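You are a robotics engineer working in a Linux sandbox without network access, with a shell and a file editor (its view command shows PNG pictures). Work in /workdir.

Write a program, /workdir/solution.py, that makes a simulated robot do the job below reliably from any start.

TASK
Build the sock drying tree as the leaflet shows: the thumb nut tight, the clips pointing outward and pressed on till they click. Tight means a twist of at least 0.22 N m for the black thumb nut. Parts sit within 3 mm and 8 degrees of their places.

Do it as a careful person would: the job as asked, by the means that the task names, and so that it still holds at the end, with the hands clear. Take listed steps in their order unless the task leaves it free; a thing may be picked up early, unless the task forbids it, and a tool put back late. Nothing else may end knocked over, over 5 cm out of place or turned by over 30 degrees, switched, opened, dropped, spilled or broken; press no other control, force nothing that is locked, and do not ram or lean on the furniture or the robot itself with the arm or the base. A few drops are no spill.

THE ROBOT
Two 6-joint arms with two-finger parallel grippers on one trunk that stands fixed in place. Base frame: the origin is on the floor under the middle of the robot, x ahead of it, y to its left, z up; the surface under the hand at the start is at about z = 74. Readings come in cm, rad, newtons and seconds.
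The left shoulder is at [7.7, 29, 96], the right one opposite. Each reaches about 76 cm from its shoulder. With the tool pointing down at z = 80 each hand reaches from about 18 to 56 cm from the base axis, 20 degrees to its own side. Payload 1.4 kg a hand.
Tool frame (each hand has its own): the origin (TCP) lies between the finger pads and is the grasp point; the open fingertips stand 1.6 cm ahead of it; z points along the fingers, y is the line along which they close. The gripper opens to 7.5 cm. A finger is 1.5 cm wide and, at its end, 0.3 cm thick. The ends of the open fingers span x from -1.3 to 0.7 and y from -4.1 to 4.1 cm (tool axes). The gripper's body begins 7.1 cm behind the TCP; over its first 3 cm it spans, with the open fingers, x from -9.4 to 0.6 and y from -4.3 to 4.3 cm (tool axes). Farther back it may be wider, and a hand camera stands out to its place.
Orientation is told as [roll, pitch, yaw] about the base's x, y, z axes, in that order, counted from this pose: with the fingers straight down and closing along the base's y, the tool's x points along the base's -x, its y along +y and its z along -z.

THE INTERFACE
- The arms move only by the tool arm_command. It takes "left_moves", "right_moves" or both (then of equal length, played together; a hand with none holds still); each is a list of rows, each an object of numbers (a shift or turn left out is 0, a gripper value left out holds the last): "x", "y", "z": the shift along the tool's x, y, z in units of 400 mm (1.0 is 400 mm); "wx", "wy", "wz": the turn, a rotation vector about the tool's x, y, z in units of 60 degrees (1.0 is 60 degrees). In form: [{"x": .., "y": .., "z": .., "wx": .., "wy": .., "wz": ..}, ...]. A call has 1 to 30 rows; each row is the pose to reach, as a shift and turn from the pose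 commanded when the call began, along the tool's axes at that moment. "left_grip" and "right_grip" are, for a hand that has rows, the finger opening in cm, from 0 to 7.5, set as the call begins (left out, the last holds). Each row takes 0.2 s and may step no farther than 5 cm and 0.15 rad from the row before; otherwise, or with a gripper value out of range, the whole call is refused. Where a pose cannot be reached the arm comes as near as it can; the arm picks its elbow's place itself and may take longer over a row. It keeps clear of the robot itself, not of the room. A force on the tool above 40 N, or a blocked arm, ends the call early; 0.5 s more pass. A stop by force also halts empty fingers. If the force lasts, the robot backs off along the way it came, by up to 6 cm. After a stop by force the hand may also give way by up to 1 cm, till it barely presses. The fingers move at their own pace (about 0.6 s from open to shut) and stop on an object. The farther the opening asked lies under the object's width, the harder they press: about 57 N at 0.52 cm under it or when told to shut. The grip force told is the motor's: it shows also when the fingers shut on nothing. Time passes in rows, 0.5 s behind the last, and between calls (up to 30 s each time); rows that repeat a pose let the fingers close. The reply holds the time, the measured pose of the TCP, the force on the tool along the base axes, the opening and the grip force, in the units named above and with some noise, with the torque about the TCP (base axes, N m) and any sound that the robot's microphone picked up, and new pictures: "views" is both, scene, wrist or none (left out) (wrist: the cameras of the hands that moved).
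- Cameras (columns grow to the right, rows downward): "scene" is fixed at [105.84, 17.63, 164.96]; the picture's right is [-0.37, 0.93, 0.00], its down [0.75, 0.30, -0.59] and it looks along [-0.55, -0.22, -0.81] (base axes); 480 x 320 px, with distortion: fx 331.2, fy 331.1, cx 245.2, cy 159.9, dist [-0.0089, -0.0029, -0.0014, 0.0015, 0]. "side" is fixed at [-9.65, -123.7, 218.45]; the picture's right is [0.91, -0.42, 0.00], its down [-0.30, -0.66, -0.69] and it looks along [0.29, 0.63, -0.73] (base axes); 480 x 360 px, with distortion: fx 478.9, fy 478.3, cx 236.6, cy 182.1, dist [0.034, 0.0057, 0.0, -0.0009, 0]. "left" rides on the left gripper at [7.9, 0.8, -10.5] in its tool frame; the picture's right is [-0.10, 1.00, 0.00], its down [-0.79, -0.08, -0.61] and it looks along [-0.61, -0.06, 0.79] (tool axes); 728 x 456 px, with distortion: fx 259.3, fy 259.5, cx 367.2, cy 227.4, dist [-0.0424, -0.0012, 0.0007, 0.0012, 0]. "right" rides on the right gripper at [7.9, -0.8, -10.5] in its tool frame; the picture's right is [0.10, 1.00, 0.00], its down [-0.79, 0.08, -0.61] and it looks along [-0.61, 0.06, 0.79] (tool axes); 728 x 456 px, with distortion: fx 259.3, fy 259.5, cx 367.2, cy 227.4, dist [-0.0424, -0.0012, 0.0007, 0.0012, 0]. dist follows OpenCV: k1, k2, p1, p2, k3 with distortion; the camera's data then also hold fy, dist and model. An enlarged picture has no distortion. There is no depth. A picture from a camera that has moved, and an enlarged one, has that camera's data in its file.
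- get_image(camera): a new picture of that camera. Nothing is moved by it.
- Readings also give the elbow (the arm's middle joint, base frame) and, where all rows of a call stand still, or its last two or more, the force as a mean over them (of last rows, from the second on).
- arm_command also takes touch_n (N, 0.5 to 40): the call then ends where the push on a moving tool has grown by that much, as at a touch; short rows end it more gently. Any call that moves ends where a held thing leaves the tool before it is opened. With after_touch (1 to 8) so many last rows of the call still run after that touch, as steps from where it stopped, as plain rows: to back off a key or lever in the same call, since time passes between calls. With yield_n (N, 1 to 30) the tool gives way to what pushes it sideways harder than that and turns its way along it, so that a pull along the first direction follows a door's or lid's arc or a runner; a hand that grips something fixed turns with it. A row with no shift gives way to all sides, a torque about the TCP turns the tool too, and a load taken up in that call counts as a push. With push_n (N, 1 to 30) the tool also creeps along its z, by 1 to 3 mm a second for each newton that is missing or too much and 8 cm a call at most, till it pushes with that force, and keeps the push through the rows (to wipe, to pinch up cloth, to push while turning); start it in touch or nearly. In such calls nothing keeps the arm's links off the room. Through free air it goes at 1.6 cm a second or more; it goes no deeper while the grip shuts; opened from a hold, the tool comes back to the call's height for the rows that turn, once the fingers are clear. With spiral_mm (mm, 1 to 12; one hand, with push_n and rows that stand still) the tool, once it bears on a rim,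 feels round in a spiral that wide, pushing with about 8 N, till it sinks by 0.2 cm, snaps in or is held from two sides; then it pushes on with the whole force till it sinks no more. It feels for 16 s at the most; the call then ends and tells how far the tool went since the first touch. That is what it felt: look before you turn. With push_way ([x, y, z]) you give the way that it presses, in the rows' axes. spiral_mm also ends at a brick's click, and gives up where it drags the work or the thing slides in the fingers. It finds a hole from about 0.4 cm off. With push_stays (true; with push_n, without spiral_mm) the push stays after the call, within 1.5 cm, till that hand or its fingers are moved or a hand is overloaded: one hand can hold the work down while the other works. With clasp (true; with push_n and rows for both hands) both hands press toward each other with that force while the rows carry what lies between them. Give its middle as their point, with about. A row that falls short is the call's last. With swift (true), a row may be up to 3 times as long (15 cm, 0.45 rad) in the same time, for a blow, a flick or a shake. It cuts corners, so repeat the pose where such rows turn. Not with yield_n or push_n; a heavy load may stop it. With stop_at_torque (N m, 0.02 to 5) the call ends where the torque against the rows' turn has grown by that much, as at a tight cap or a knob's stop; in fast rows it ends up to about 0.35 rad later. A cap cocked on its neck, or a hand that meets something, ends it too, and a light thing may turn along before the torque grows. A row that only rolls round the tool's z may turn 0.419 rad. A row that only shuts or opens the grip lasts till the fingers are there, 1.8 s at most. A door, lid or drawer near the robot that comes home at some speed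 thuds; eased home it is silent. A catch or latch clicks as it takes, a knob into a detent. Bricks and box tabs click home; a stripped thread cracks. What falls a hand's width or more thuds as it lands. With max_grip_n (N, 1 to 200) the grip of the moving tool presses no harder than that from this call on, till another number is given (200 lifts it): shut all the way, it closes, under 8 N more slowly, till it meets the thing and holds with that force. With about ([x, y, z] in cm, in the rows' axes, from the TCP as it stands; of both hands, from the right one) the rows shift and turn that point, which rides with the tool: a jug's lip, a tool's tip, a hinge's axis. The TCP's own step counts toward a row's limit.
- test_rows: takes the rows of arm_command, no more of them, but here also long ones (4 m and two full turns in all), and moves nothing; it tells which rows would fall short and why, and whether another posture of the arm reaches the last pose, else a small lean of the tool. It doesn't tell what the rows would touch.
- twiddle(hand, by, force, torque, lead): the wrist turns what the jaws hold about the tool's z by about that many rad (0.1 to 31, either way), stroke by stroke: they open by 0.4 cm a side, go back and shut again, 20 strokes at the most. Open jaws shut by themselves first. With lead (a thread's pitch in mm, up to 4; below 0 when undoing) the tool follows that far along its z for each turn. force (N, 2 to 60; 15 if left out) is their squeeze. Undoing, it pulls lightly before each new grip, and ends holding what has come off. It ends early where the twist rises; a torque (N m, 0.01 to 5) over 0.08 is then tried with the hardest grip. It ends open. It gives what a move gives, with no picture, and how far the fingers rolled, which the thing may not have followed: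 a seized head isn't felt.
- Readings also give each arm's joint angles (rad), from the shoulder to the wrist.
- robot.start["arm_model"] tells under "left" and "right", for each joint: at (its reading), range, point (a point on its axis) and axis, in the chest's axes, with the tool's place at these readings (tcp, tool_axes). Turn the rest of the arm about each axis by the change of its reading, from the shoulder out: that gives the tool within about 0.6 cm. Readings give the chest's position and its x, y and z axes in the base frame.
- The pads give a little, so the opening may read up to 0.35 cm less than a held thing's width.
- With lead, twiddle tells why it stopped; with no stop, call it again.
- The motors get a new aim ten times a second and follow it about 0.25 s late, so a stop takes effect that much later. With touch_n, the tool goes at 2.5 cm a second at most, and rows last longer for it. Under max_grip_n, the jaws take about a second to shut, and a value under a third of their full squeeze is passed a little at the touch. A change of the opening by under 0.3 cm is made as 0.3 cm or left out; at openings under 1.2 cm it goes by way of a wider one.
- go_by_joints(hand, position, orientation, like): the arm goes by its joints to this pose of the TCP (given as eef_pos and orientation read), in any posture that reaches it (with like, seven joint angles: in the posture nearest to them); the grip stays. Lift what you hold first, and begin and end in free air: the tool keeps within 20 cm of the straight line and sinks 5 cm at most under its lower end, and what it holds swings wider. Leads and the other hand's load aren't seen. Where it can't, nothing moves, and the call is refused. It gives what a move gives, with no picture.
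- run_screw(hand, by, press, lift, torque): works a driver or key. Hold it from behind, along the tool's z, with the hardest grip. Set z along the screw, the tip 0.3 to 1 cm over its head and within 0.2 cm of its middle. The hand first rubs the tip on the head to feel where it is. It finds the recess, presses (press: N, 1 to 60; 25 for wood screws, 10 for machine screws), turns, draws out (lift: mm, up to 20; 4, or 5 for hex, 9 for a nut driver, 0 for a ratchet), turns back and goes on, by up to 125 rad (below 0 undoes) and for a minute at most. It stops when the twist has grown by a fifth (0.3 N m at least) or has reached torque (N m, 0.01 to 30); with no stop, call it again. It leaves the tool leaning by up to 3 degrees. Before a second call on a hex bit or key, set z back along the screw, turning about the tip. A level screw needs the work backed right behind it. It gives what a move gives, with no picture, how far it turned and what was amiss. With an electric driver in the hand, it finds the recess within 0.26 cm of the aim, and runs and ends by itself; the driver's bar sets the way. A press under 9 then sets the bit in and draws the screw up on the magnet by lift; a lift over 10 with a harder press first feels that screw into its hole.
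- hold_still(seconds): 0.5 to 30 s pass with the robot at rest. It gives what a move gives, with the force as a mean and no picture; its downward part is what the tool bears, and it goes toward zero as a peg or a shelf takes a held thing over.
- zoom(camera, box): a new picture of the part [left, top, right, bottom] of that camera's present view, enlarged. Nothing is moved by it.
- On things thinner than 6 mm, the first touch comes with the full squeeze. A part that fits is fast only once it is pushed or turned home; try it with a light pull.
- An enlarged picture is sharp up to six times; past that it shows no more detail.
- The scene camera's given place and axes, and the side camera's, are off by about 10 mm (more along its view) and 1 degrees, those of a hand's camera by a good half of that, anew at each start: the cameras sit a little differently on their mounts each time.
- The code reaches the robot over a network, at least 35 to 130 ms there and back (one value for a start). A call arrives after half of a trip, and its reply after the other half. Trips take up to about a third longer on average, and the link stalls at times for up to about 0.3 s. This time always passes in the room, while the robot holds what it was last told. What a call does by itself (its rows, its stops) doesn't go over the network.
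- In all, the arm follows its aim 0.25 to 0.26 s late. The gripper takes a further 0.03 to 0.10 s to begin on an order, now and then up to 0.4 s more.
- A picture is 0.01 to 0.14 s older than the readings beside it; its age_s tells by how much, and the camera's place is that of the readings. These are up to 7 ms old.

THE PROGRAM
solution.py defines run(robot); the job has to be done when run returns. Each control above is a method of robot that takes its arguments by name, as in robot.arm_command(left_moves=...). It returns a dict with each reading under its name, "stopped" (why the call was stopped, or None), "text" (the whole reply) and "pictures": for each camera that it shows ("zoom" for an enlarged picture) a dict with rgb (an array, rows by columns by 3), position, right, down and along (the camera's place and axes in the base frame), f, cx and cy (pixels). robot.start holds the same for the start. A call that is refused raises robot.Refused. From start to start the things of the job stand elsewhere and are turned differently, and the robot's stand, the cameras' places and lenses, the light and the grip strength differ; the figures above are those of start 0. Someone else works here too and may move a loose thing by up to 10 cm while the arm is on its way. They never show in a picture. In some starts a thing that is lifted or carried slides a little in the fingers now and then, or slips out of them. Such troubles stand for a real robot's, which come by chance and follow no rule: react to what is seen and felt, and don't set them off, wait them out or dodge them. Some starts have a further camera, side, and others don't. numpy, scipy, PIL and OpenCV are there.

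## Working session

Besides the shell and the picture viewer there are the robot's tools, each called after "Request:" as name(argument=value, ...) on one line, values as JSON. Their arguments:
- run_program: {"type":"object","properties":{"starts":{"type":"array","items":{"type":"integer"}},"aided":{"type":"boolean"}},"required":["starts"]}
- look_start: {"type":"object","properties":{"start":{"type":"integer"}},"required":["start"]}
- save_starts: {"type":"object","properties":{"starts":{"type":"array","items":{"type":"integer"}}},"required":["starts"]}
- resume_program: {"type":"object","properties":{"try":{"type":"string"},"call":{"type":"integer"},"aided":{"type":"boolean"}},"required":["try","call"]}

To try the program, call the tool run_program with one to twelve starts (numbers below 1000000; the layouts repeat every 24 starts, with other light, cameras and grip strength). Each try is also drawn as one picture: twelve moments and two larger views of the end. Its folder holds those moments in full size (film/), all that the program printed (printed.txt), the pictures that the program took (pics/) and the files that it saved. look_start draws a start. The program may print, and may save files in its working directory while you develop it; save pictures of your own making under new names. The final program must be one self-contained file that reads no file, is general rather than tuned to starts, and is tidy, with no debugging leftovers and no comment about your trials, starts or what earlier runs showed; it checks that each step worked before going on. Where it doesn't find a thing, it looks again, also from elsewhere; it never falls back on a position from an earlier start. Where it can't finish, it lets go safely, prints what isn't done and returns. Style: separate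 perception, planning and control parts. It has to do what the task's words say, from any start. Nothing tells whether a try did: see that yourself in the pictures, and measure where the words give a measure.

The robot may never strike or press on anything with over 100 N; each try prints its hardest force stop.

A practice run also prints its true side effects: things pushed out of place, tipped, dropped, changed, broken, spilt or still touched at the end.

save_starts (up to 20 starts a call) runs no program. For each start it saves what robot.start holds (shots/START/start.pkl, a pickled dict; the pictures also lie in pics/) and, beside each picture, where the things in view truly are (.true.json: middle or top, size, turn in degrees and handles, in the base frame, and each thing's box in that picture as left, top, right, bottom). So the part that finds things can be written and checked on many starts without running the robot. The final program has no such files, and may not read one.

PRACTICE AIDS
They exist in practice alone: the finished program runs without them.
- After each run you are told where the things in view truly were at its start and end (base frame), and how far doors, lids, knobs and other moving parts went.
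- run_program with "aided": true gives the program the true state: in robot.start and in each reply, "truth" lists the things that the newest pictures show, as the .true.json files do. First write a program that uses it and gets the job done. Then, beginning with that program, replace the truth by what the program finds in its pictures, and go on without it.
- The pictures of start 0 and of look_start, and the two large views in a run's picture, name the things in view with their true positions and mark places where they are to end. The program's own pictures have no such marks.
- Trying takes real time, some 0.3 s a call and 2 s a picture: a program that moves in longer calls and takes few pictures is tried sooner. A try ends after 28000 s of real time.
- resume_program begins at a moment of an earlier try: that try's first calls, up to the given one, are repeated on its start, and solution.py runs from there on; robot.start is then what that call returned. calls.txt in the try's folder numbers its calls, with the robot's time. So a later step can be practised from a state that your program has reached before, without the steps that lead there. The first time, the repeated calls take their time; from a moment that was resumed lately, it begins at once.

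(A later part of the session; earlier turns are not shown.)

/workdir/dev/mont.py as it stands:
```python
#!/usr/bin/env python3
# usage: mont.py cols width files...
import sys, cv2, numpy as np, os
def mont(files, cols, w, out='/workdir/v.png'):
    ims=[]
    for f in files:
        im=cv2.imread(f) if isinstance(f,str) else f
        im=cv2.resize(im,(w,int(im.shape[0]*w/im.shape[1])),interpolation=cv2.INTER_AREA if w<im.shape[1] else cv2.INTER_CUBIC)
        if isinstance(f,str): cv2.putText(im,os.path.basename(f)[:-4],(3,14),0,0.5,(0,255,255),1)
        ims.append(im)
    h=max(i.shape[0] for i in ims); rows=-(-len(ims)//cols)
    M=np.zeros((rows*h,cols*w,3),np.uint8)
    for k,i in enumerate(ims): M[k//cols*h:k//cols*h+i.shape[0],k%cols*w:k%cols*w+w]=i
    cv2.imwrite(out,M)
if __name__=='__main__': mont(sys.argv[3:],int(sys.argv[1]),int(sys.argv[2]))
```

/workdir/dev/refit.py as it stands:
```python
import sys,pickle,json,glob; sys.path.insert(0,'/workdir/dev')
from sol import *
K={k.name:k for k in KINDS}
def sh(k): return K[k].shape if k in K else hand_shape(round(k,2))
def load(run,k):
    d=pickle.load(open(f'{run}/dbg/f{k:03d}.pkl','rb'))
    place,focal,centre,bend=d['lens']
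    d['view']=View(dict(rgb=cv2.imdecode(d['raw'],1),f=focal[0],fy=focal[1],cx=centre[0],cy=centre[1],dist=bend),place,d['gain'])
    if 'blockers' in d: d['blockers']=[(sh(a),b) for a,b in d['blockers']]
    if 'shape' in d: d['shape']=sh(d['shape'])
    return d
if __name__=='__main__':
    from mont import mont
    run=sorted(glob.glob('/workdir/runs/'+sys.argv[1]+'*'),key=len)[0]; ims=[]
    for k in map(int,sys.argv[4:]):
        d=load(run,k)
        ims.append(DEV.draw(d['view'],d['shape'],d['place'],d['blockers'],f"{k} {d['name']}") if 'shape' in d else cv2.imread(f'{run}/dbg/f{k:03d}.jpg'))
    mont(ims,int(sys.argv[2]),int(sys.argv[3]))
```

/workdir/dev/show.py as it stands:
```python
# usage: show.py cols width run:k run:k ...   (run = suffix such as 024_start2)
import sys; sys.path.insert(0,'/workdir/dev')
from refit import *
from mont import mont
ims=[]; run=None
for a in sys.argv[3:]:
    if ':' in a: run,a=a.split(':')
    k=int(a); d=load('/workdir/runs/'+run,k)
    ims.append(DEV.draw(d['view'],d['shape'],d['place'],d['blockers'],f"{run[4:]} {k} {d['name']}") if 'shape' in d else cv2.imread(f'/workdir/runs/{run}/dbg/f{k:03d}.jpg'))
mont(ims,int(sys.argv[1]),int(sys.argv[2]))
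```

```bash
cd /workdir && sed -n 585,745p runs/028_start15/dbg/log.txt | cut -c1-190
```

```text
 440 ease l [31.18 -5.64 89.83] miss [ 1.   3.5  4.2 -2.8  0.5 -2. ] F [ 0.4 -0.9  0.2] T [0.   0.01 0.04] w 1.09
 440 settle [ 0.28 -1.58  2.56] [-0.36 -0.17 -0.18]
 441 ease l [31.17 -5.74 90.01] miss [-0.1  2.7 -1.9  2.2 -0.1  3.7] F [ 0.2 -0.5 -0.4] T [-0.01 -0.01  0.01] w 1.09
 441 settle [ 0.32 -0.35  0.76] [-0.26 -0.15  0.22]
 442 fit 223 hub OK seen 72.9 out 0.97 det 0.93 col 0.99 at [36.05 -3.01 85.89] yaw -91.4 tilt 0.3 d [-0.17  1.38 -0.47] [-0.24 -0.17  0.21]
 443 fit 224 held arm OK seen 22.9 out 0.95 det 0.93 col 1.00 at [34.33 -4.04 88.33] yaw -151.9 tilt 0.9 d [ 0.82 -0.07  1.33] [ 0.25 -0.62  0.2 ]
 443 ## offset [0.08 0.   1.79] [-1.06  0.56 -0.41] True
 444 ease l [31.16 -5.67 88.49] miss [ 0.5  1.4  4.4 -4.8 -3.1  4.1] F [ 0.4 -0.6  0.2] T [-0.03  0.02 -0.03] w 1.09
 445 fit 225 hub OK seen 74.1 out 0.99 det 0.96 col 0.96 at [36.03 -3.07 85.9 ] yaw -93.3 tilt 0.3 d [-0.32  0.48 -0.28] [-0.29 -0.22 -1.76]
 446 fit 226 held arm OK seen 16.7 out 0.81 det 0.78 col 0.99 at [34.31 -3.97 86.73] yaw -151.8 tilt 1.0 d [ 0.68 -0.47  1.01] [-0.56 -0.93  0.11]
 446 fit 227 held swung arm OK seen 16.9 out 0.96 det 0.91 col 0.99 at [34.54 -3.86 87.19] yaw -151.7 tilt 1.3 d [2.15 0.71 4.25] [ 0.65 -1.67 -0.08]
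 446 ## offset [-0.2   0.    0.66] [-0.13  1.59  1.56] True
 447 ease l [31.08 -5.54 88.31] miss [-2.3 -6.6 -0.2  0.2 15.7 -3.6] F [-0.4  0.3  1.2] T [ 0.06 -0.07  0.01] w 1.09
 448 fit 228 hub OK seen 75.9 out 0.97 det 0.94 col 0.97 at [36.   -3.07 85.82] yaw -94.1 tilt 0.5 d [-0.58  0.39 -1.03] [-0.33 -0.01 -0.79]
 449 fit 229 held arm OK seen 16.2 out 0.98 det 0.93 col 0.99 at [34.54 -3.82 87.01] yaw -153.2 tilt 0.9 d [ 0.08 -0.    0.1 ] [-0.07 -0.08 -0.02]
 449 ## offset [-0.22 -0.01  0.49] [0.17 1.14 0.84] True
 450 ease l [31.13 -5.5  88.34] miss [-1.2 -2.6 -8.5  6.  16.9 -2.5] F [-0.3 -1.7  4.9] T [ 0.15 -0.16  0.02] w 1.09
 451 fit 230 hub OK seen 75.6 out 0.99 det 0.94 col 0.97 at [36.06 -3.09 85.86] yaw -94.4 tilt 0.3 d [-0.    0.14 -0.55] [-0.25 -0.28 -0.3 ]
 452 fit 231 held arm OK seen 15.8 out 0.99 det 0.95 col 0.99 at [34.57 -3.81 87.01] yaw -154.0 tilt 0.7 d [0.12 0.01 0.15] [-0.09 -0.11 -0.03]
 452 ## offset [-0.25 -0.    0.5 ] [0.08 0.79 0.35] True
 453 ease l [31.08 -5.5  88.34] miss [-1.6 -4.  -7.6  5.3 15.3 -4.1] F [-0.2  1.   2.6] T [ 0.06 -0.1   0.04] w 1.09
 454 fit 232 hub OK seen 75.3 out 0.99 det 0.94 col 0.97 at [36.03 -3.1  85.87] yaw -94.6 tilt 0.2 d [-0.26 -0.03 -0.39] [-0.17 -0.27 -0.19]
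 455 fit 233 held arm OK seen 16.0 out 0.97 det 0.92 col 0.99 at [34.55 -3.8  87.  ] yaw -154.2 tilt 0.8 d [0.09 0.   0.16] [-0.07 -0.15 -0.03]
 455 ## offset [-0.24 -0.01  0.5 ] [0.05 0.93 0.36] True
 456 ease l [31.1  -5.39 88.25] miss [-3.  -3.3 -4.4  4.4 23.6 -2.3] F [-0.6  1.3  3.8] T [ 0.06 -0.22  0.  ] w 1.09
 457 fit 234 hub OK seen 72.6 out 1.00 det 0.95 col 0.99 at [36.06 -3.01 85.83] yaw -94.7 tilt 0.2 d [ 0.13  0.9  -0.73] [-0.1  -0.26 -0.14]
 458 fit 235 held arm OK seen 16.0 out 0.94 det 0.89 col 1.00 at [34.57 -3.76 86.98] yaw -154.7 tilt 1.3 d [ 0.09 -0.02  0.19] [-0.1  -0.21 -0.03]
 458 ## offset [-0.25 -0.01  0.49] [-0.02  1.36  0.06] True
 458 ## TROUBLE the arm doesn't go all the way down ['build', 'advance', 'mount', 'lower_home']
 458 ## checkpoint 458 sim 873 real 1007
 459 move l [30.99 -5.34 94.42] miss [-1.7  2.4  7.3 -6.9  0.7  1.8] F [-1.5  2.6 -1.3] T [ 0.   -0.03 -0.01] w 1.09
 459 ## put down arm [36.  24.  74.7] 80.0
 461 move l [36.1  23.76 79.37] miss [ -0.    1.5 -12.2  10.4   3.1  -1.4] F [-1.1  0.1  1.5] T [ 0.   -0.01 -0.03] w 1.09
 462 glance 236 ['clamp collar', 'clip']
 463 fit 237 held arm OK seen 24.4 out 0.95 det 0.89 col 0.96 at [35.49 20.11 77.89] yaw 80.2 tilt 1.0 d [ 0.41  0.97 -0.3 ] [-0.47 -0.87  0.  ]
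 464 move l [35.99 23.62 76.64] miss [ 2.3 -3.3  0.7 -2.  -2.8  0.2] F [-1.1  0.2  0.8] T [ 0.   -0.01  0.04] w 1.09
 465 ease l [36.   23.52 76.01] miss [-0.9 -3.2 -9.2 13.7 -3.2  2.7] F [-0.5 -0.4  0.7] T [-0.02  0.02 -0.01] w 1.09
 467 move l [36.15 23.41 79.59] miss [ 0.2  4.9 -5.9  1.2 -1.7  0. ] F [ 0.6 -0.1 -1.1] T [ 0.   -0.02  0.02] w 2.69
 468 fit 238 arm OK seen 37.1 out 0.96 det 0.96 col 0.97 at [35.39 19.91 74.09] yaw 79.8 tilt 0.2 d [0.71 0.33 0.91] [ 0.02 -0.17  0.03]
 468 ## checkpoint 468 sim 898 real 1034
 468 ## grasp arm left [53.88 14.99 74.7 ] cost 2.334 pitch 5.0 skew 0.0
 470 move l [54.02 14.5  79.99] miss [-0.6 -3.7 -7.8  0.8 -5.  -0.1] F [-0.1  0.4  0.1] T [ 0.   -0.04  0.04] w 2.99
 471 glance 239 ['stand', 'arm', 'clip']
 472 fit 240 arm OK seen 44.2 out 0.95 det 0.94 col 1.00 at [53.4  10.89 74.04] yaw 80.4 tilt 0.3 d [ 2.05 -0.59  0.36] [-0.05 -0.25 -0.05]
 473 move l [53.98 14.67 77.21] miss [  1.1 -12.5   8.8  -5.   -2.2  -1.1] F [-0.2  0.   0.7] T [-0.02  0.    0.04] w 2.99
 474 ease l [53.99 14.67 76.16] miss [ 0.1 -1.4 -3.1 -0.1  1.2 -1.1] F [-0.1  0.4  0.4] T [ 0.03 -0.02 -0.01] w 2.99
 474 settle [-0.79  0.03 -1.43] [-0.02  0.16 -0.07]
 475 ## gripped 1.09 of 1.16
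 476 move l [53.74 14.74 78.94] miss [ 0.3 15.5 -2.6  4.1  0.1  2.2] F [ 0.5 -0.8 -1.6] T [-0.03 -0.04 -0.03] w 1.09
 477 fit 241 held arm OK seen 29.8 out 0.96 det 0.94 col 0.99 at [53.05 11.   76.81] yaw 80.6 tilt 0.4 d [-0.2  -0.11  0.5 ] [-0.01 -0.34  0.3 ]
 477 ## mount arm left [36.22 -1.19 86.47] 85.228 strain 0.171
 478 move l [28.18  0.6  94.57] miss [-2.   2.4  8.9  1.7  3.7 -3.5] F [ 0.1 -0.8  0.5] T [-0.02 -0.01 -0.04] w 1.09
 479 fit 242 hub OK seen 103.5 out 0.92 det 0.92 col 0.95 at [35.95 -3.16 85.86] yaw -98.1 tilt 0.3 d [-1.01 -0.61 -0.25] [ 0.04 -0.01 -3.3 ]
 480 fit 243 held arm OK seen 29.5 out 0.97 det 0.95 col 0.99 at [27.84 -3.09 92.44] yaw 85.4 tilt 1.0 d [0.29 0.27 0.19] [ 0.19  0.22 -0.02]
 481 move l [36.72  2.58 91.35] miss [ -0.4 -12.1   6.9  -1.2   0.4   2.9] F [-1.7  1.7 -0.9] T [ 0.02 -0.01  0.  ] w 1.09
 482 move l [36.81  2.5  90.66] miss [-0.9 -5.7  8.1 -9.7  0.7 -1.8] F [ 1.2 -1.7  0.2] T [ 0.03  0.03 -0.01] w 1.09
 483 ease l [36.78  2.57 90.29] miss [-0.5  1.7 -0.2  1.3  1.   0.9] F [-0.2 -0.1 -0.8] T [0.03 0.   0.02] w 1.09
 483 settle [ 0.71 -0.67  0.76] [-0.24 -0.16  0.08]
 484 ease l [36.79  2.55 90.35] miss [ 0.7  0.2 -0.8  1.  -2.1 -1.3] F [-0.8  0.6  0.4] T [ 0.    0.04 -0.01] w 1.09
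 484 settle [ 0.54 -0.35 -0.03] [-0.02 -0.2  -0.11]
 485 fit 244 hub OK seen 45.0 out 0.96 det 0.97 col 1.00 at [36.03 -3.12 85.87] yaw -98.1 tilt 0.3 d [ 0.01 -0.04 -0.13] [ 0.2  -0.01 -0.09]
 486 fit 245 held arm OK seen 29.5 out 0.90 det 0.89 col 1.00 at [36.18 -1.19 88.31] yaw 82.1 tilt 0.2 d [0.43 0.23 0.34] [-0.07 -0.19 -0.01]
 486 ## offset [0.04 0.13 1.82] [-0.22  0.26  0.22] True
 487 ease l [36.82  2.53 88.73] miss [ 0.4  4.5  1.7 -2.9 -1.4  0.4] F [-1.  -0.5  0.3] T [ 0.03  0.   -0.02] w 1.09
 488 fit 246 hub OK seen 34.8 out 0.94 det 0.93 col 0.97 at [36.02 -3.09 85.87] yaw -96.9 tilt 0.4 d [-0.08  0.29 -0.13] [0.22 0.05 1.15]
 489 fit 247 held arm OK seen 29.3 out 0.91 det 0.91 col 0.99 at [36.2  -1.19 86.65] yaw 81.9 tilt 0.9 d [0.37 0.36 0.34] [ 0.06 -0.09 -0.07]
 489 ## offset [0.03 0.06 0.17] [ 0.45 -0.3  -1.2 ] True
 490 ease l [36.69  2.53 88.58] miss [-0.3  0.6 -2.   2.8 -1.8  4.5] F [-0.6 -0.2  0. ] T [-0.02  0.01 -0.02] w 1.09
 491 fit 248 hub OK seen 34.8 out 1.00 det 0.97 col 0.96 at [36.02 -3.11 85.83] yaw -97.3 tilt 0.4 d [ 0.01  0.14 -0.47] [ 0.24  0.02 -0.37]
 492 fit 249 held arm OK seen 28.8 out 0.92 det 0.89 col 0.99 at [36.14 -1.2  86.53] yaw 82.7 tilt 0.6 d [0.34 0.38 0.43] [-0.02 -0.14 -0.09]
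 492 ## offset [0.02 0.14 0.06] [0.24 0.09 0.04] True
 494 move l [36.69  2.56 91.86] miss [-0.9  5.8  3.9 -5.9  1.9 -0.1] F [-1.5  0.  -0.3] T [-0.01 -0.02  0.  ] w 2.01
 495 fit 250 hub OK seen 64.8 out 0.92 det 0.93 col 0.97 at [36.05 -3.16 85.95] yaw -95.4 tilt 0.3 d [ 0.23 -0.35  0.81] [-0.09 -0.04  1.95]
 496 fit 251 arm OK seen 43.4 out 0.86 det 0.86 col 1.00 at [36.18 -1.2  86.53] yaw 82.9 tilt 0.3 d [-0.29  0.28  0.46] [ 0.27 -0.49 -1.71]
 496 ## confirm arm True [0.24 0.31 0.43] [-0.45 -0.3  -1.72]
 496 ## checkpoint 496 sim 954 real 1100
 496 ## grasp arm left [36.02 23.94 74.7 ] cost 1.727 pitch 0.0 skew 0.0
 498 move l [36.02 23.7  79.47] miss [ 4.2  6.1 -8.1  5.4  1.4  9.3] F [ 1.1 -1.2  0.1] T [ 0.    0.03 -0.01] w 2.99
 499 glance 252 ['arm', 'clamp collar', 'clip']
 500 fit 253 arm OK seen 41.0 out 0.99 det 0.99 col 0.95 at [35.45 20.03 74.08] yaw 80.0 tilt 0.2 d [1.46 1.16 0.81] [ 0.08 -0.21  0.18]
 501 move l [36.1  23.62 76.88] miss [-1.  -2.7 -0.6 -3.1  1.6 -1.6] F [0.6 0.4 1.1] T [ 0.03  0.01 -0.01] w 2.99
 502 ease l [36.14 23.59 76.09] miss [ 1.3 -1.6 -3.5 -1.7 -3.   1.5] F [-0.2  0.4  0.2] T [ 0.01  0.03 -0.01] w 2.99
 502 settle [-1.82  0.19 -1.17] [0.18 0.26 0.01]
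 503 ease l [35.89 23.7  75.98] miss [ 1.3  2.2 -4.6  8.6  2.6 -2.3] F [-1.2  0.6 -1.3] T [ 0.02 -0.02  0.01] w 2.99
 503 settle [ 0.82 -0.96 -0.05] [-0.19 -0.45 -0.21]
 504 ease l [35.96 23.62 75.96] miss [-0.8  1.8 -2.5  1.7  2.  -2.5] F [-1.8  0.6  0. ] T [ 0.02 -0.03  0.02] w 2.99
 504 settle [ 0.12 -0.13  0.21] [-0.13 -0.17 -0.1 ]
 505 ## gripped 1.12 of 1.16
 506 move l [35.98 23.59 79.25] miss [-1.2  8.5 -1.1 -5.9  1.5  1.9] F [-0.1  0.  -0.3] T [-0.01 -0.02 -0.01] w 1.09
 507 fit 254 held arm OK seen 24.4 out 0.96 det 0.97 col 0.97 at [35.35 19.92 77.36] yaw 79.9 tilt 0.3 d [ 0.54 -0.2   0.52] [-0.03  0.01  0.25]
 507 ## mount arm left [34.3  -3.92 86.49] -155.368 strain 0.644
 509 move l [31.94 -0.54 94.8 ] miss [-0.4 -9.5 10.3 -5.4 -1.7  5.5] F [0.2 1.7 0.6] T [-0.02  0.03  0.02] w 1.09
 510 fit 255 hub OK seen 92.4 out 0.99 det 0.99 col 0.97 at [36.02 -3.16 85.83] yaw -95.3 tilt 0.1 d [-0.06 -0.32 -0.51] [-0.01 -0.2   0.08]
 511 fit 256 held arm OK seen 24.2 out 0.85 det 0.88 col 1.00 at [35.35  1.09 92.98] yaw -155.7 tilt 0.2 d [ 0.51 -0.05  0.67] [-0.1  -0.22 -0.02]
 512 move l [30.63 -5.63 90.85] miss [ -5.4 -10.7  14.  -12.7  -3.3  -2.3] F [-1.9  1.8 -0.2] T [-0.02 -0.03  0.  ] w 1.09
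 513 move l [30.82 -5.48 90.52] miss [-1.9 -4.4  2.6  0.8  2.2  3.8] F [-0.6  1.1  0.4] T [-0.04  0.02  0.03] w 1.09
 514 ease l [30.76 -5.42 90.11] miss [-1.7 -2.9  4.2  1.   0.1 -2.2] F [-0.6  1.8 -0.8] T [-0.01  0.01 -0.01] w 1.09
 514 settle [ 1.52 -1.23 -0.03] [-0.23 -0.12 -0.03]
 515 ease l [30.83 -5.53 90.01] miss [-0.4 -0.3  3.5 -3.5 -2.7  2.9] F [ 0.8  0.8 -0.7] T [ 0.02  0.03 -0.04] w 1.09
 515 settle [0.79 0.04 1.06] [-0.02 -0.19  0.19]
 516 fit 257 hub OK seen 66.6 out 0.99 det 0.96 col 0.99 at [36.06 -3.05 85.87] yaw -95.1 tilt 0.2 d [0.27 0.97 0.03] [-0.11 -0.09  0.13]
 517 fit 258 held arm OK seen 23.3 out 0.94 det 0.91 col 1.00 at [34.23 -3.95 88.2 ] yaw -155.4 tilt 0.3 d [0.75 0.01 1.03] [ 0.16 -0.51  0.08]
 517 ## offset [0.1  0.   1.73] [-0.42  0.39 -0.19] True
 518 ease l [30.83 -5.41 88.45] miss [ 0.4  4.   3.  -2.9 -3.5  0.4] F [0.3 1.2 0.1] T [0.   0.01 0.  ] w 1.09
 519 fit 259 hub OK seen 68.1 out 0.98 det 0.93 col 0.95 at [35.96 -3.08 85.85] yaw -97.1 tilt 0.3 d [-0.77  0.44 -0.17] [-0.1  -0.02 -1.88]
 520 fit 260 held arm OK seen 16.4 out 0.84 det 0.85 col 1.00 at [34.27 -3.83 86.6 ] yaw -155.3 tilt 0.7 d [ 0.76 -0.26  0.93] [-0.57 -0.86 -0.02]
 520 fit 261 held swung arm OK seen 16.4 out 0.97 det 0.94 col 0.99 at [34.48 -3.74 87.01] yaw -155.3 tilt 1.2 d [2.13 0.57 4.  ] [ 0.7  -1.51 -0.1 ]
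 520 ## offset [-0.24 -0.    0.54] [-0.39  1.41  1.81] True
 521 ease l [30.93 -5.3  88.44] miss [  0.   -2.6 -10.1   4.9  17.1  -4.4] F [ 0.7 -2.7  4.4] T [ 0.11 -0.15  0.04] w 1.09
 522 fit 262 hub OK seen 68.7 out 0.94 det 0.93 col 0.97 at [36.04 -3.09 85.8 ] yaw -96.9 tilt 0.4 d [ 0.23  0.27 -0.65] [-0.28 -0.    0.21]
 523 fit 263 held arm OK seen 16.6 out 0.97 det 0.93 col 0.99 at [34.55 -3.73 87.  ] yaw -156.8 tilt 0.9 d [0.06 0.02 0.14] [-0.1  -0.17 -0.02]
 523 ## offset [-0.27 -0.01  0.54] [0.08 1.2  0.1 ] True
 524 ease l [30.91 -5.3  88.45] miss [-0.4 -4.9 -7.2  5.3 15.9  0.5] F [-0.3 -1.6  4. ] T [ 0.11 -0.15 -0.02] w 1.09
 525 fit 264 hub OK seen 68.7 out 0.97 det 0.93 col 0.97 at [36.03 -3.07 85.79] yaw -97.0 tilt 0.5 d [ 0.03  0.43 -0.6 ] [-0.3   0.08 -0.04]
 526 fit 265 held arm OK seen 16.4 out 0.99 det 0.96 col 0.99 at [34.56 -3.73 87.  ] yaw -156.9 tilt 0.6 d [0.07 0.03 0.19] [ 0.02 -0.06  0.01]
 526 ## offset [-0.29  0.01  0.54] [-0.18  1.04  0.04] True
 527 ease l [30.93 -5.29 88.48] miss [-0.8 -4.6 -9.2  6.1 17.7 -2.4] F [-0.4 -1.2  3.9] T [ 0.13 -0.16  0.02] w 1.09
 528 fit 266 hub OK seen 68.7 out 0.99 det 0.93 col 0.97 at [36.05 -3.09 85.83] yaw -97.1 tilt 0.5 d [ 0.19  0.14 -0.19] [-0.29  0.04 -0.14]
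 529 fit 267 held arm OK seen 16.3 out 1.00 det 0.90 col 0.99 at [34.57 -3.72 87.  ] yaw -157.0 tilt 0.7 d [0.11 0.05 0.27] [ 0.07 -0.21 -0.  ]
 529 ## offset [-0.29  0.01  0.55] [0.11 1.09 0.17] True
 530 ease l [30.86 -5.23 88.39] miss [-3.7 -2.1 -8.9  8.6 23.  -3.4] F [-1.8  1.1  4.6] T [ 0.09 -0.21  0.02] w 1.09
 531 fit 268 hub OK seen 66.0 out 0.97 det 0.94 col 0.97 at [35.99 -3.04 85.78] yaw -97.3 tilt 0.5 d [-0.37  0.63 -0.66] [-0.16  0.09 -0.18]
 532 fit 269 held arm OK seen 16.3 out 0.99 det 0.94 col 1.00 at [34.56 -3.7  86.98] yaw -157.2 tilt 0.9 d [0.13 0.03 0.21] [ 0.06 -0.25 -0.02]
 532 ## offset [-0.3   0.01  0.52] [-0.15  1.28  0.16] True
 532 ## TROUBLE the arm doesn't go all the way down ['build', 'advance', 'mount', 'lower_home']
 532 ## checkpoint 532 sim 1046 real 1251
 533 move l [30.95 -5.09 94.83] miss [-0.1 -1.   3.5 -3.7  6.4  0.6] F [-1.1  0.7 -0.7] T [-0.04 -0.04 -0.03] w 1.09
 533 ## put down arm [36.  24.  74.7] 80.0
 535 ## reply stopped in row 7 (left hand): the held thing left the tool; the commanded pose is now the measured one ['stopped in row 7 (left hand): the held thing left the tool; the command
 535 ## TROUBLE the left arm was stopped: stopped in row 7 (left hand): the held thing left the tool; the commanded pose is now the measured one ['build', 'recover', 'put_down', 'travel', 't
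 535 ## checkpoint 535 sim 1059 real 1267
 536 ## TROUBLE the arm slipped out of the left hand ['build', 'recover', 'glide', 'follow', '_send']
 536 ## checkpoint 536 sim 1059 real 1267
 537 move l [36.08 23.83 79.26] miss [ 0.   0.2 -0.5 -1.9 -0.   0. ] F [-0.8 -0.3  0.3] T [ 0.02  0.01 -0.02] w 0.0
 540 move l [23.94 24.35 98.41] miss [ 2.2  2.5 -4.4  0.6 -2.7 -2.2] F [ 0.3  0.1 -1.6] T [ 0.01 -0.02  0.03] w 7.51
 541 glance 270 ['arm', 'clip', 'clip', 'clip']
 542 fit 271 new arm OK seen 40.8 out 0.98 det 0.98 col 0.96 at [35.43 19.55 74.01] yaw 79.8 tilt 0.0 d [-0.32 -0.34  0.15] [-0.   -0.04 -0.87]
 542 ## checkpoint 542 sim 1065 real 1272
 542 ## grasp arm left [36.13 23.59 74.7 ] cost 2.687 pitch 5.0 skew 0.0
 543 move l [35.99 23.23 79.53] miss [-2.6  3.  -4.8  6.9 -0.1 -4.7] F [-0.6  0.9  0. ] T [0.01 0.05 0.  ] w 3.03
 544 glance 272 ['arm', 'clip']
 545 fit 273 arm OK seen 44.0 out 0.95 det 0.91 col 1.00 at [35.29 19.68 73.99] yaw 80.0 tilt 0.1 d [-1.1   1.28 -0.09] [0.08 0.05 0.18]
 546 move l [36.15 23.37 76.89] miss [  1.    5.1 -13.    9.7   0.9  -1.6] F [-0.7 -0.3  0.4] T [-0.03  0.02 -0.02] w 3.03
 547 ease l [36.2  23.32 76.18] miss [ 0.7 -3.4 -4.4 -1.   0.2 -1.7] F [-0.1 -0.2 -0.1] T [ 0.02 -0.02  0.02] w 3.03
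 547 settle [-2.13  0.41 -1.63] [ 0.09  0.34 -0.15]
 548 ease l [35.94 23.34 75.97] miss [-0.8  2.9 -2.3  2.  -0.9  1.6] F [ 0.7 -0.1  0.2] T [-0.01  0.01 -0.01] w 3.03
 548 settle [0.64 0.19 0.52] [-0.04 -0.27  0.13]
 549 ## gripped 1.12 of 1.16
 550 move l [35.85 23.46 79.34] miss [ 2.   3.3  1.1 -1.3 -0.7  3.5] F [ 0.  -0.5 -1.2] T [ 0.   -0.01  0.  ] w 1.12
 551 fit 274 held arm OK seen 29.6 out 0.98 det 0.93 col 0.99 at [35.13 19.91 77.39] yaw 79.9 tilt 0.6 d [-0.24  1.46  0.22] [0.11 0.06 0.25]
 551 ## mount arm left [34.27 -3.81 86.45] -157.341 strain 0.319
 552 move l [32.08 -0.14 92.25] miss [-0.3 -0.5 -1.6  6.7  3.4 -2.7] F [-1.5  1.2 -0.6] T [-0.01 -0.02  0.02] w 1.09
 553 fit 275 hub OK seen 77.1 out 0.92 det 0.93 col 0.97 at [36.02 -3.23 85.87] yaw -98.6 tilt 0.4 d [-0.06 -1.35  0.36] [-0.1   0.02 -1.23]
 554 fit 276 held arm OK seen 29.5 out 0.84 det 0.84 col 0.99 at [35.41  1.33 90.29] yaw -157.0 tilt 1.4 d [-0.34  0.82  0.02] [0.71 0.63 0.19]
 554 fit 277 held swung arm OK seen 29.4 out 0.84 det 0.84 col 0.99 at [35.39  1.33 90.3 ] yaw -157.0 tilt 1.7 d [-0.5   0.84  0.12] [0.94 0.94 0.22]
 555 move l [30.84 -5.02 90.98] miss [ 2.5 -6.   6.4 -1.  -2.5  0. ] F [-1.8  0.6 -0.7] T [ 0.01 -0.02 -0.01] w 1.09
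 556 move l [30.82 -5.09 90.44] miss [-2.   0.3  0.4  1.3  4.9 -0.9] F [-0.4  0.7  0.5] T [0.01 0.05 0.03] w 1.09
 557 ease l [30.84 -5.19 90.1 ] miss [-0.9  1.3  1.2 -4.1 -1.   2.1] F [ 0.  -0.1 -0.7] T [ 0.   -0.01 -0.03] w 1.09
 557 settle [0.45 0.46 0.88] [ 0.01 -0.07  0.18]
 558 fit 278 hub OK seen 42.3 out 0.97 det 0.99 col 0.99 at [36.07 -3.1  85.84] yaw -98.7 tilt 0.6 d [0.48 0.37 0.05] [-0.23  0.18 -0.13]
 559 fit 279 held arm OK seen 29.4 out 0.86 det 0.87 col 1.00 at [34.19 -3.97 88.14] yaw -158.8 tilt 0.6 d [-0.37  0.76  0.18] [0.35 0.43 0.17]
```

```bash
cd /workdir && sed -n 578,625p runs/028_start4/dbg/log.txt | cut -c1-170; echo; sed -n 362,400p runs/028_start23/dbg/log.txt | cut -c1-170; grep -n '' runs/028_start8/dbg/log.txt | awk -F: '{split($2,a," "); if ((a[1]>=385&&a[1]<=405)||(a[1]>=475&&a[1]<=495)) print}' | grep -E 'offset|stuck|TROUBLE' | cut -c1-150
```

```text
 446 settle [-0.78 -0.83 -3.87] [-0.01  0.18 -0.11]
 447 ease l [58.74 26.95 75.71] miss [-2.  -1.4 16.9 -9.   0.4 -1.9] F [-2.3 -0.1  0.5] T [ 0.04 -0.02 -0.01] w 3.01
 447 settle [2.78 0.85 3.69] [-0.02 -0.39  0.  ]
 448 ease l [58.94 26.97 75.81] miss [-0.2  2.7  5.1 -6.3 -3.2 -2.1] F [-0.2 -0.3 -0.2] T [-0.02  0.    0.02] w 3.01
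 448 settle [0.65 0.7  2.66] [ 0.2  -0.11 -0.06]
 449 ease l [59.13 27.11 76.34] miss [  1.3   2.3 -15.6  12.    0.    1.4] F [-2.5 -0.2  0. ] T [ 0.01  0.   -0.01] w 3.01
 449 settle [-1.2  -0.72 -2.67] [-0.02  0.05  0.  ]
 450 ## gripped 1.08 of 1.16
 451 move l [59.15 27.09 79.31] miss [ -1.1  18.9 -18.7   8.6   1.6  -0.2] F [-4.5  0.8 -0.5] T [ 0.01 -0.01  0.  ] w 1.08
 452 fit 217 held arm OK seen 25.6 out 0.98 det 0.98 col 1.00 at [55.57 27.   77.09] yaw 1.3 tilt 0.9 d [-0.3  -0.36  1.05] [0.44 0.36 0.17]
 452 ## mount arm left [35.21 -5.79 86.8 ] -87.676 strain 0.151
 453 ## reply stopped in row 9 (left hand): the held thing left the tool; the commanded pose is now the measured one ['heard: thud', 'stopped in row 9 (left hand): the he
 453 ## TROUBLE the left arm was stopped: stopped in row 9 (left hand): the held thing left the tool; the commanded pose is now the measured one ['build', 'advance', 'mou
 453 ## checkpoint 453 sim 842 real 855
 454 ## TROUBLE the arm slipped out of the left hand ['build', 'recover', 'glide', 'follow', '_send']
 454 ## checkpoint 454 sim 843 real 856
 455 move l [53.22 19.26 91.94] miss [  0.1   0.  -12.8   5.3   1.9  -2. ] F [-3.9 -0.2 -1.3] T [ 0.04 -0.03  0.  ] w 0.0
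 458 move l [21.9  22.5  97.34] miss [ -2.1 -11.6  14.9 -10.4   5.1   2.9] F [1.2 1.1 0.9] T [-0.05  0.03 -0.01] w 7.5
 459 glance 218 ['arm', 'arm', 'clip', 'clip', 'clip']
 460 fit 219 new arm OK seen 41.0 out 0.86 det 0.88 col 1.00 at [49.5  22.88 73.95] yaw -5.4 tilt 0.1 d [-78.19  10.65  -0.48] [  -0.1     0.02 -178.17]
 460 ## checkpoint 460 sim 848 real 860
 460 ## grasp arm left [53.62 22.49 74.7 ] cost 1.124 pitch 15.0 skew 0.0
 461 move l [52.94 22.74 79.76] miss [ 2.9 -3.3 -2.6  5.6  2.1  5. ] F [-2.5 -0.6  0.4] T [ 0.05  0.01 -0.01] w 3.08
 462 glance 220 ['arm']
 463 fit 221 arm OK seen 33.5 out 0.99 det 0.99 col 1.00 at [49.52 23.28 73.96] yaw -5.2 tilt 0.2 d [-0.21  4.02 -0.38] [0.13 0.11 0.21]
 464 move l [53.04 22.9  77.  ] miss [ 2.2 -0.5 -5.5  4.3 -5.   4.5] F [ 0.4  0.1 -0.1] T [-0.01  0.    0.01] w 3.08
 465 ease l [52.96 22.88 76.24] miss [ 0.8 -6.5  5.2 -2.6 -0.3 -1.5] F [ 0.  -0.7  0. ] T [ 0.02 -0.01 -0.01] w 3.08
 465 settle [-0.01 -0.38 -1.66] [ 0.05  0.19 -0.13]
 466 ## gripped 1.1 of 1.16
 467 move l [52.9  22.86 79.06] miss [-0.6 13.5  2.9 -9.5 -0.1 -0.7] F [-0.2  0.2 -0.8] T [-0.01 -0.04  0.04] w 1.1
 468 fit 222 held arm OK seen 22.6 out 1.00 det 1.00 col 1.00 at [49.42 23.16 76.85] yaw -5.1 tilt 0.5 d [-0.8  -0.01  0.36] [0.08 0.5  0.01]
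 468 ## mount arm left [35.2  -5.79 86.8 ] -87.645 strain 0.106
 469 move l [39.09 -3.29 95.4 ] miss [-3.3 -0.6  0.1  0.4  2.3  1.4] F [-2.4  1.9 -1.3] T [ 0.   -0.08 -0.02] w 1.1
 470 fit 223 hub OK seen 85.2 out 0.93 det 0.91 col 0.94 at [35.   -4.06 86.18] yaw -87.8 tilt 1.5 d [-1.14 -1.55  0.16] [-0.93  0.26 -0.19]
 471 fit 224 held arm OK seen 22.6 out 0.98 det 0.98 col 1.00 at [38.97  0.26 93.1 ] yaw -87.8 tilt 1.2 d [0.07 0.47 0.09] [0.07 0.27 0.08]
 472 move l [35.37 -9.29 91.66] miss [ 2.6 -6.1  8.7 -7.7 -5.1  4.7] F [-1.3  2.1 -0.2] T [-0.01  0.   -0.02] w 1.1
 473 move l [35.32 -9.23 91.01] miss [ 1.   0.8  5.4 -3.9 -1.2 -2.7] F [ 0.3 -0.3  1.8] T [-0.01  0.01 -0.02] w 1.1
 474 ease l [35.36 -9.18 90.36] miss [ 1.8 13.7 -4.6  3.2  0.  -1.9] F [ 1.1 -1.5  0. ] T [-0.02  0.02 -0.01] w 1.1
 474 settle [ 0.05 -1.12  4.94] [-0.57 -0.47 -0.21]
 475 ease l [35.26 -9.23 91.18] miss [-2.3 -6.  -1.   4.9  6.  -1.7] F [ 1.7 -0.7  0.3] T [ 0.   -0.02  0.01] w 1.1
 475 settle [ 0.57 -0.53 -2.99] [-0.11  0.29 -0.04]
 476 ease l [35.36 -9.27 91.19] miss [ 1.  -8.   3.  -1.9 -1.3  0.4] F [-1.6  1.9  0.3] T [0.01 0.02 0.02] w 1.1
 476 settle [-0.35  0.11 -2.77] [ 0.35  0.18 -0.01]
 477 ease l [35.35 -9.37 91.07] miss [ -0.1   4.8 -15.9   9.5  -2.1   0.5] F [ 1.1 -1.2  1. ] T [0.04 0.03 0.04] w 1.1
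 477 settle [-0.28  1.05 -1.74] [ 0.13 -0.04  0.06]
 478 fit 225 hub OK seen 60.0 out 1.00 det 0.97 col 1.00 at [35.15 -3.93 86.17] yaw -88.6 tilt 1.2 d [0.72 0.2  0.06] [-0.48  0.22 -0.78]
 479 fit 226 held arm OK seen 21.4 out 0.98 det 0.94 col 0.94 at [35.14 -5.94 88.82] yaw -87.9 tilt 1.0 d [0.18 0.68 0.66] [ 0.24 -0.47  0.11]
 479 ## offset [ 0.14 -0.06  2.02] [ 0.77 -0.21  0.7 ] True

 282 move l [34.55 35.47 78.9 ] miss [ 2.9  1.  -8.8 10.6  1.8  4.2] F [-0.5 -0.5  1.4] T [-0.01  0.04  0.01] w 4.0
 283 ease l [34.67 35.43 78.16] miss [ 2.1 -5.1 -2.6  0.8  1.4 -1. ] F [-0.3 -0.2 -0.1] T [ 0.01 -0.01 -0.01] w 4.0
 283 settle [-1.61 -1.14 -1.81] [-0.13  0.35 -0.19]
 284 ease l [34.48 35.36 77.91] miss [ 1.5  1.4  2.3 -4.5 -0.   1.6] F [ 0.2 -0.8 -0.5] T [-0.03  0.02  0.  ] w 4.0
 284 settle [ 0.35 -0.43  0.78] [-0.02  0.01  0.01]
 285 ## gripped 1.7 of 1.8
 286 move l [34.38 35.37 81.6 ] miss [ 2.6 13.8 -3.8  2.1 -1.7  0.1] F [ 0.   0.3 -2.2] T [ 0.   -0.04  0.  ] w 1.7
 287 fit 151 held hub OK seen 113.7 out 0.99 det 0.98 col 0.92 at [34.55 35.55 77.72] yaw 6.0 tilt 0.9 d [-0.11  0.27  0.13] [0.23 0.17 0.04]
 287 ## mount hub left [36.5  -3.06 86.03] -60.0 strain 0.268
 288 ## reply stopped in row 8 (left hand): the held thing left the tool; the commanded pose is now the measured one ['stopped in row 8 (left hand): the held thing left t
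 288 ## TROUBLE the left arm was stopped: stopped in row 8 (left hand): the held thing left the tool; the commanded pose is now the measured one ['build', 'advance', 'mou
 288 ## checkpoint 288 sim 465 real 440
 289 ## TROUBLE the hub slipped out of the left hand ['build', 'recover', 'glide', 'follow', '_send']
 289 ## checkpoint 289 sim 465 real 440
 290 move l [38.78 22.87 89.02] miss [-0.6  0.1 -0.2 -0.   0.2 -0.6] F [-0.7  0.2 -0.5] T [-0.01 -0.01  0.  ] w 0.0
 293 move l [25.07 19.69 99.03] miss [-3.9 -0.2 -5.4 -5.3  3.  -0.4] F [ 1.7 -0.1  0. ] T [ 0.   -0.03 -0.03] w 7.47
 294 glance 152 ['hub', 'arm', 'clamp collar', 'clip', 'clip']
 295 fit 153 new hub BAD seen 128.4 out 0.33 det 0.35 col 0.93 at [38.3  27.24 73.95] yaw -15.0 tilt 0.1 d [ 1.3   7.57 -0.49] [  0.01   0.14 -15.03]
 296 move l [39.91 19.28 98.84] miss [-1.5 -0.9 -4.1  2.6 -2.9 -0.9] F [-2.4  0.5 -0.9] T [ 0.02 -0.01 -0.06] w 7.47
 297 glance 154 ['hub', 'arm', 'arm', 'clamp collar']
 298 fit 155 new hub BAD seen 136.8 out 0.42 det 0.41 col 0.74 at [38.04 27.57 74.02] yaw -3.7 tilt 0.1 d [-0.94  1.43  0.16] [-0.02 -0.1  -3.69]
 299 move l [ 47.63  13.5  103.87] miss [-1.4 -1.4 -3.2  5.5 -0.5 -4.3] F [0.2 0.2 0.4] T [-0.01  0.06  0.08] w 7.47
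 300 glance 156 ['arm', 'thumb nut', 'clip', 'clip', 'clip']
 301 move l [37.34 40.95 98.98] miss [ 0.9 -4.6 10.   1.  -1.6  6.7] F [ 1.2 -0.1  0.2] T [ 0.03 -0.02  0.05] w 7.47
 302 glance 157 ['hub', 'arm', 'arm', 'clamp collar', 'clip']
 303 fit 158 new hub BAD seen 140.7 out 0.50 det 0.44 col 1.00 at [38.   26.97 74.08] yaw -11.3 tilt 0.1 d [0.7  6.42 0.81] [ -0.14  -0.06 -11.3 ]
 304 move l [42.19 28.24 96.89] miss [-2.2  0.8 -4.5  4.4 -2.5 -6. ] F [-0.1 -0.7 -0.6] T [0.01 0.03 0.  ] w 7.47
 305 glance 159 ['hub', 'arm', 'arm', 'arm', 'clamp collar']
 306 fit 160 new hub OK seen 81.6 out 0.67 det 0.42 col 1.00 at [38.3  26.92 74.  ] yaw -4.7 tilt 0.1 d [-23.08 -12.19   0.  ] [-0.05 -0.05 -4.68]
 306 ## checkpoint 306 sim 484 real 456
 306 ## grasp hub left [38.27 26.95 74.4 ] cost 1.546 pitch 15.0 skew 0.0
 307 move l [38.01 27.14 81.93] miss [ 1.3  2.1 -0.9  2.  -1.1  3.2] F [0.2 0.5 0.7] T [ 0.   -0.02  0.  ] w 3.97
 308 glance 161 ['arm', 'arm']
 309 fit 162 hub BAD seen 129.3 out 0.43 det 0.38 col 1.00 at [38.12 26.84 74.08] yaw -4.9 tilt 0.1 d [-1.48 -1.03  0.8 ] [-0.04 -0.04 -0.17]
 309 fit 163 hub moved BAD seen 127.8 out 0.34 det 0.41 col 1.00 at [38.27 26.87 73.95] yaw -6.4 tilt 0.2 d [ 0.03 -0.77 -0.5 ] [-0.04  0.16 -1.75]
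 310 glance 164 ['hub', 'arm', 'arm']
 311 fit 165 new hub BAD seen 132.0 out 0.35 det 0.32 col 1.00 at [38.19 26.78 74.11] yaw -37.2 tilt 0.3 d [-2.98  9.61  1.06] [  0.04  -0.27 -37.16]
 311 ## TROUBLE the hub is not where it was seen ['build', 'advance', 'take', 'approach']
 311 ## checkpoint 311 sim 488 real 461
519: 389 ## offset [ 0.06 -0.1   1.7 ] [-0.51  0.63  0.25] True
524: 392 ## offset [-0.27 -0.02  0.68] [-0.5   1.91  1.47] True
528: 395 ## offset [-0.25  0.    0.58] [0.3  1.3  0.71] True
532: 398 ## offset [-0.31  0.01  0.58] [0.12 1.15 0.32] True
536: 401 ## offset [-0.32  0.01  0.59] [0.27 1.31 0.1 ] True
540: 404 ## offset [-0.32  0.01  0.57] [0.23 1.39 0.11] True
541: 404 ## TROUBLE the arm doesn't go all the way down ['build', 'advance', 'mount', 'lower_home']
638: 479 ## offset [ 0.02 -0.05  1.74] [-0.04  0.41  0.27] True
643: 482 ## offset [-0.18 -0.01  0.82] [0.15 1.29 0.72] True
647: 485 ## offset [-0.19  0.02  0.48] [0.24 0.83 1.65] True
651: 488 ## offset [-0.24  0.03  0.47] [0.26 1.18 0.59] True
655: 491 ## offset [-0.21  0.02  0.48] [0.23 1.01 0.02] True
659: 494 ## offset [-0.25  0.01  0.46] [0.26 0.84 0.11] True
660: 494 ## TROUBLE the arm doesn't go all the way down ['build', 'advance', 'mount', 'lower_home']
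```

```bash
cd /workdir && grep -E '^ (39[0-2]|48[0-2]) fit' runs/028_start8/dbg/log.txt | cut -c1-170; python3 dev/show.py 2 728 028_start15:224 226 227 235
```

```text
 391 fit 197 hub OK seen 74.7 out 1.00 det 0.97 col 0.99 at [35.64 -3.12 86.16] yaw -150.3 tilt 0.7 d [-0.87 -0.06 -0.06] [-0.39 -0.1  -1.42]
 392 fit 198 held arm OK seen 16.7 out 0.83 det 0.84 col 0.99 at [34.07 -4.   87.04] yaw -148.8 tilt 0.8 d [0.48 0.26 0.97] [-0.28 -0.76 -0.04]
 392 fit 199 held swung arm OK seen 17.0 out 0.99 det 0.96 col 1.00 at [34.28 -3.88 87.46] yaw -148.8 tilt 1.3 d [2.17 0.9  4.21] [ 1.08 -1.37 -0.11]
 481 fit 239 hub OK seen 66.0 out 1.00 det 0.95 col 1.00 at [35.71 -3.08 86.18] yaw -150.6 tilt 0.6 d [0.09 0.19 0.04] [-0.16 -0.08 -0.74]
 482 fit 240 held arm OK seen 18.1 out 0.84 det 0.85 col 0.97 at [34.05 -4.01 87.29] yaw -149.9 tilt 1.1 d [ 0.34 -0.04  1.07] [-0.34 -0.77 -0.14]
 482 fit 241 held swung arm OK seen 18.6 out 0.98 det 0.95 col 0.98 at [34.21 -3.92 87.61] yaw -149.9 tilt 0.7 d [1.62 0.62 3.2 ] [ 0.54 -1.22 -0.07]
```

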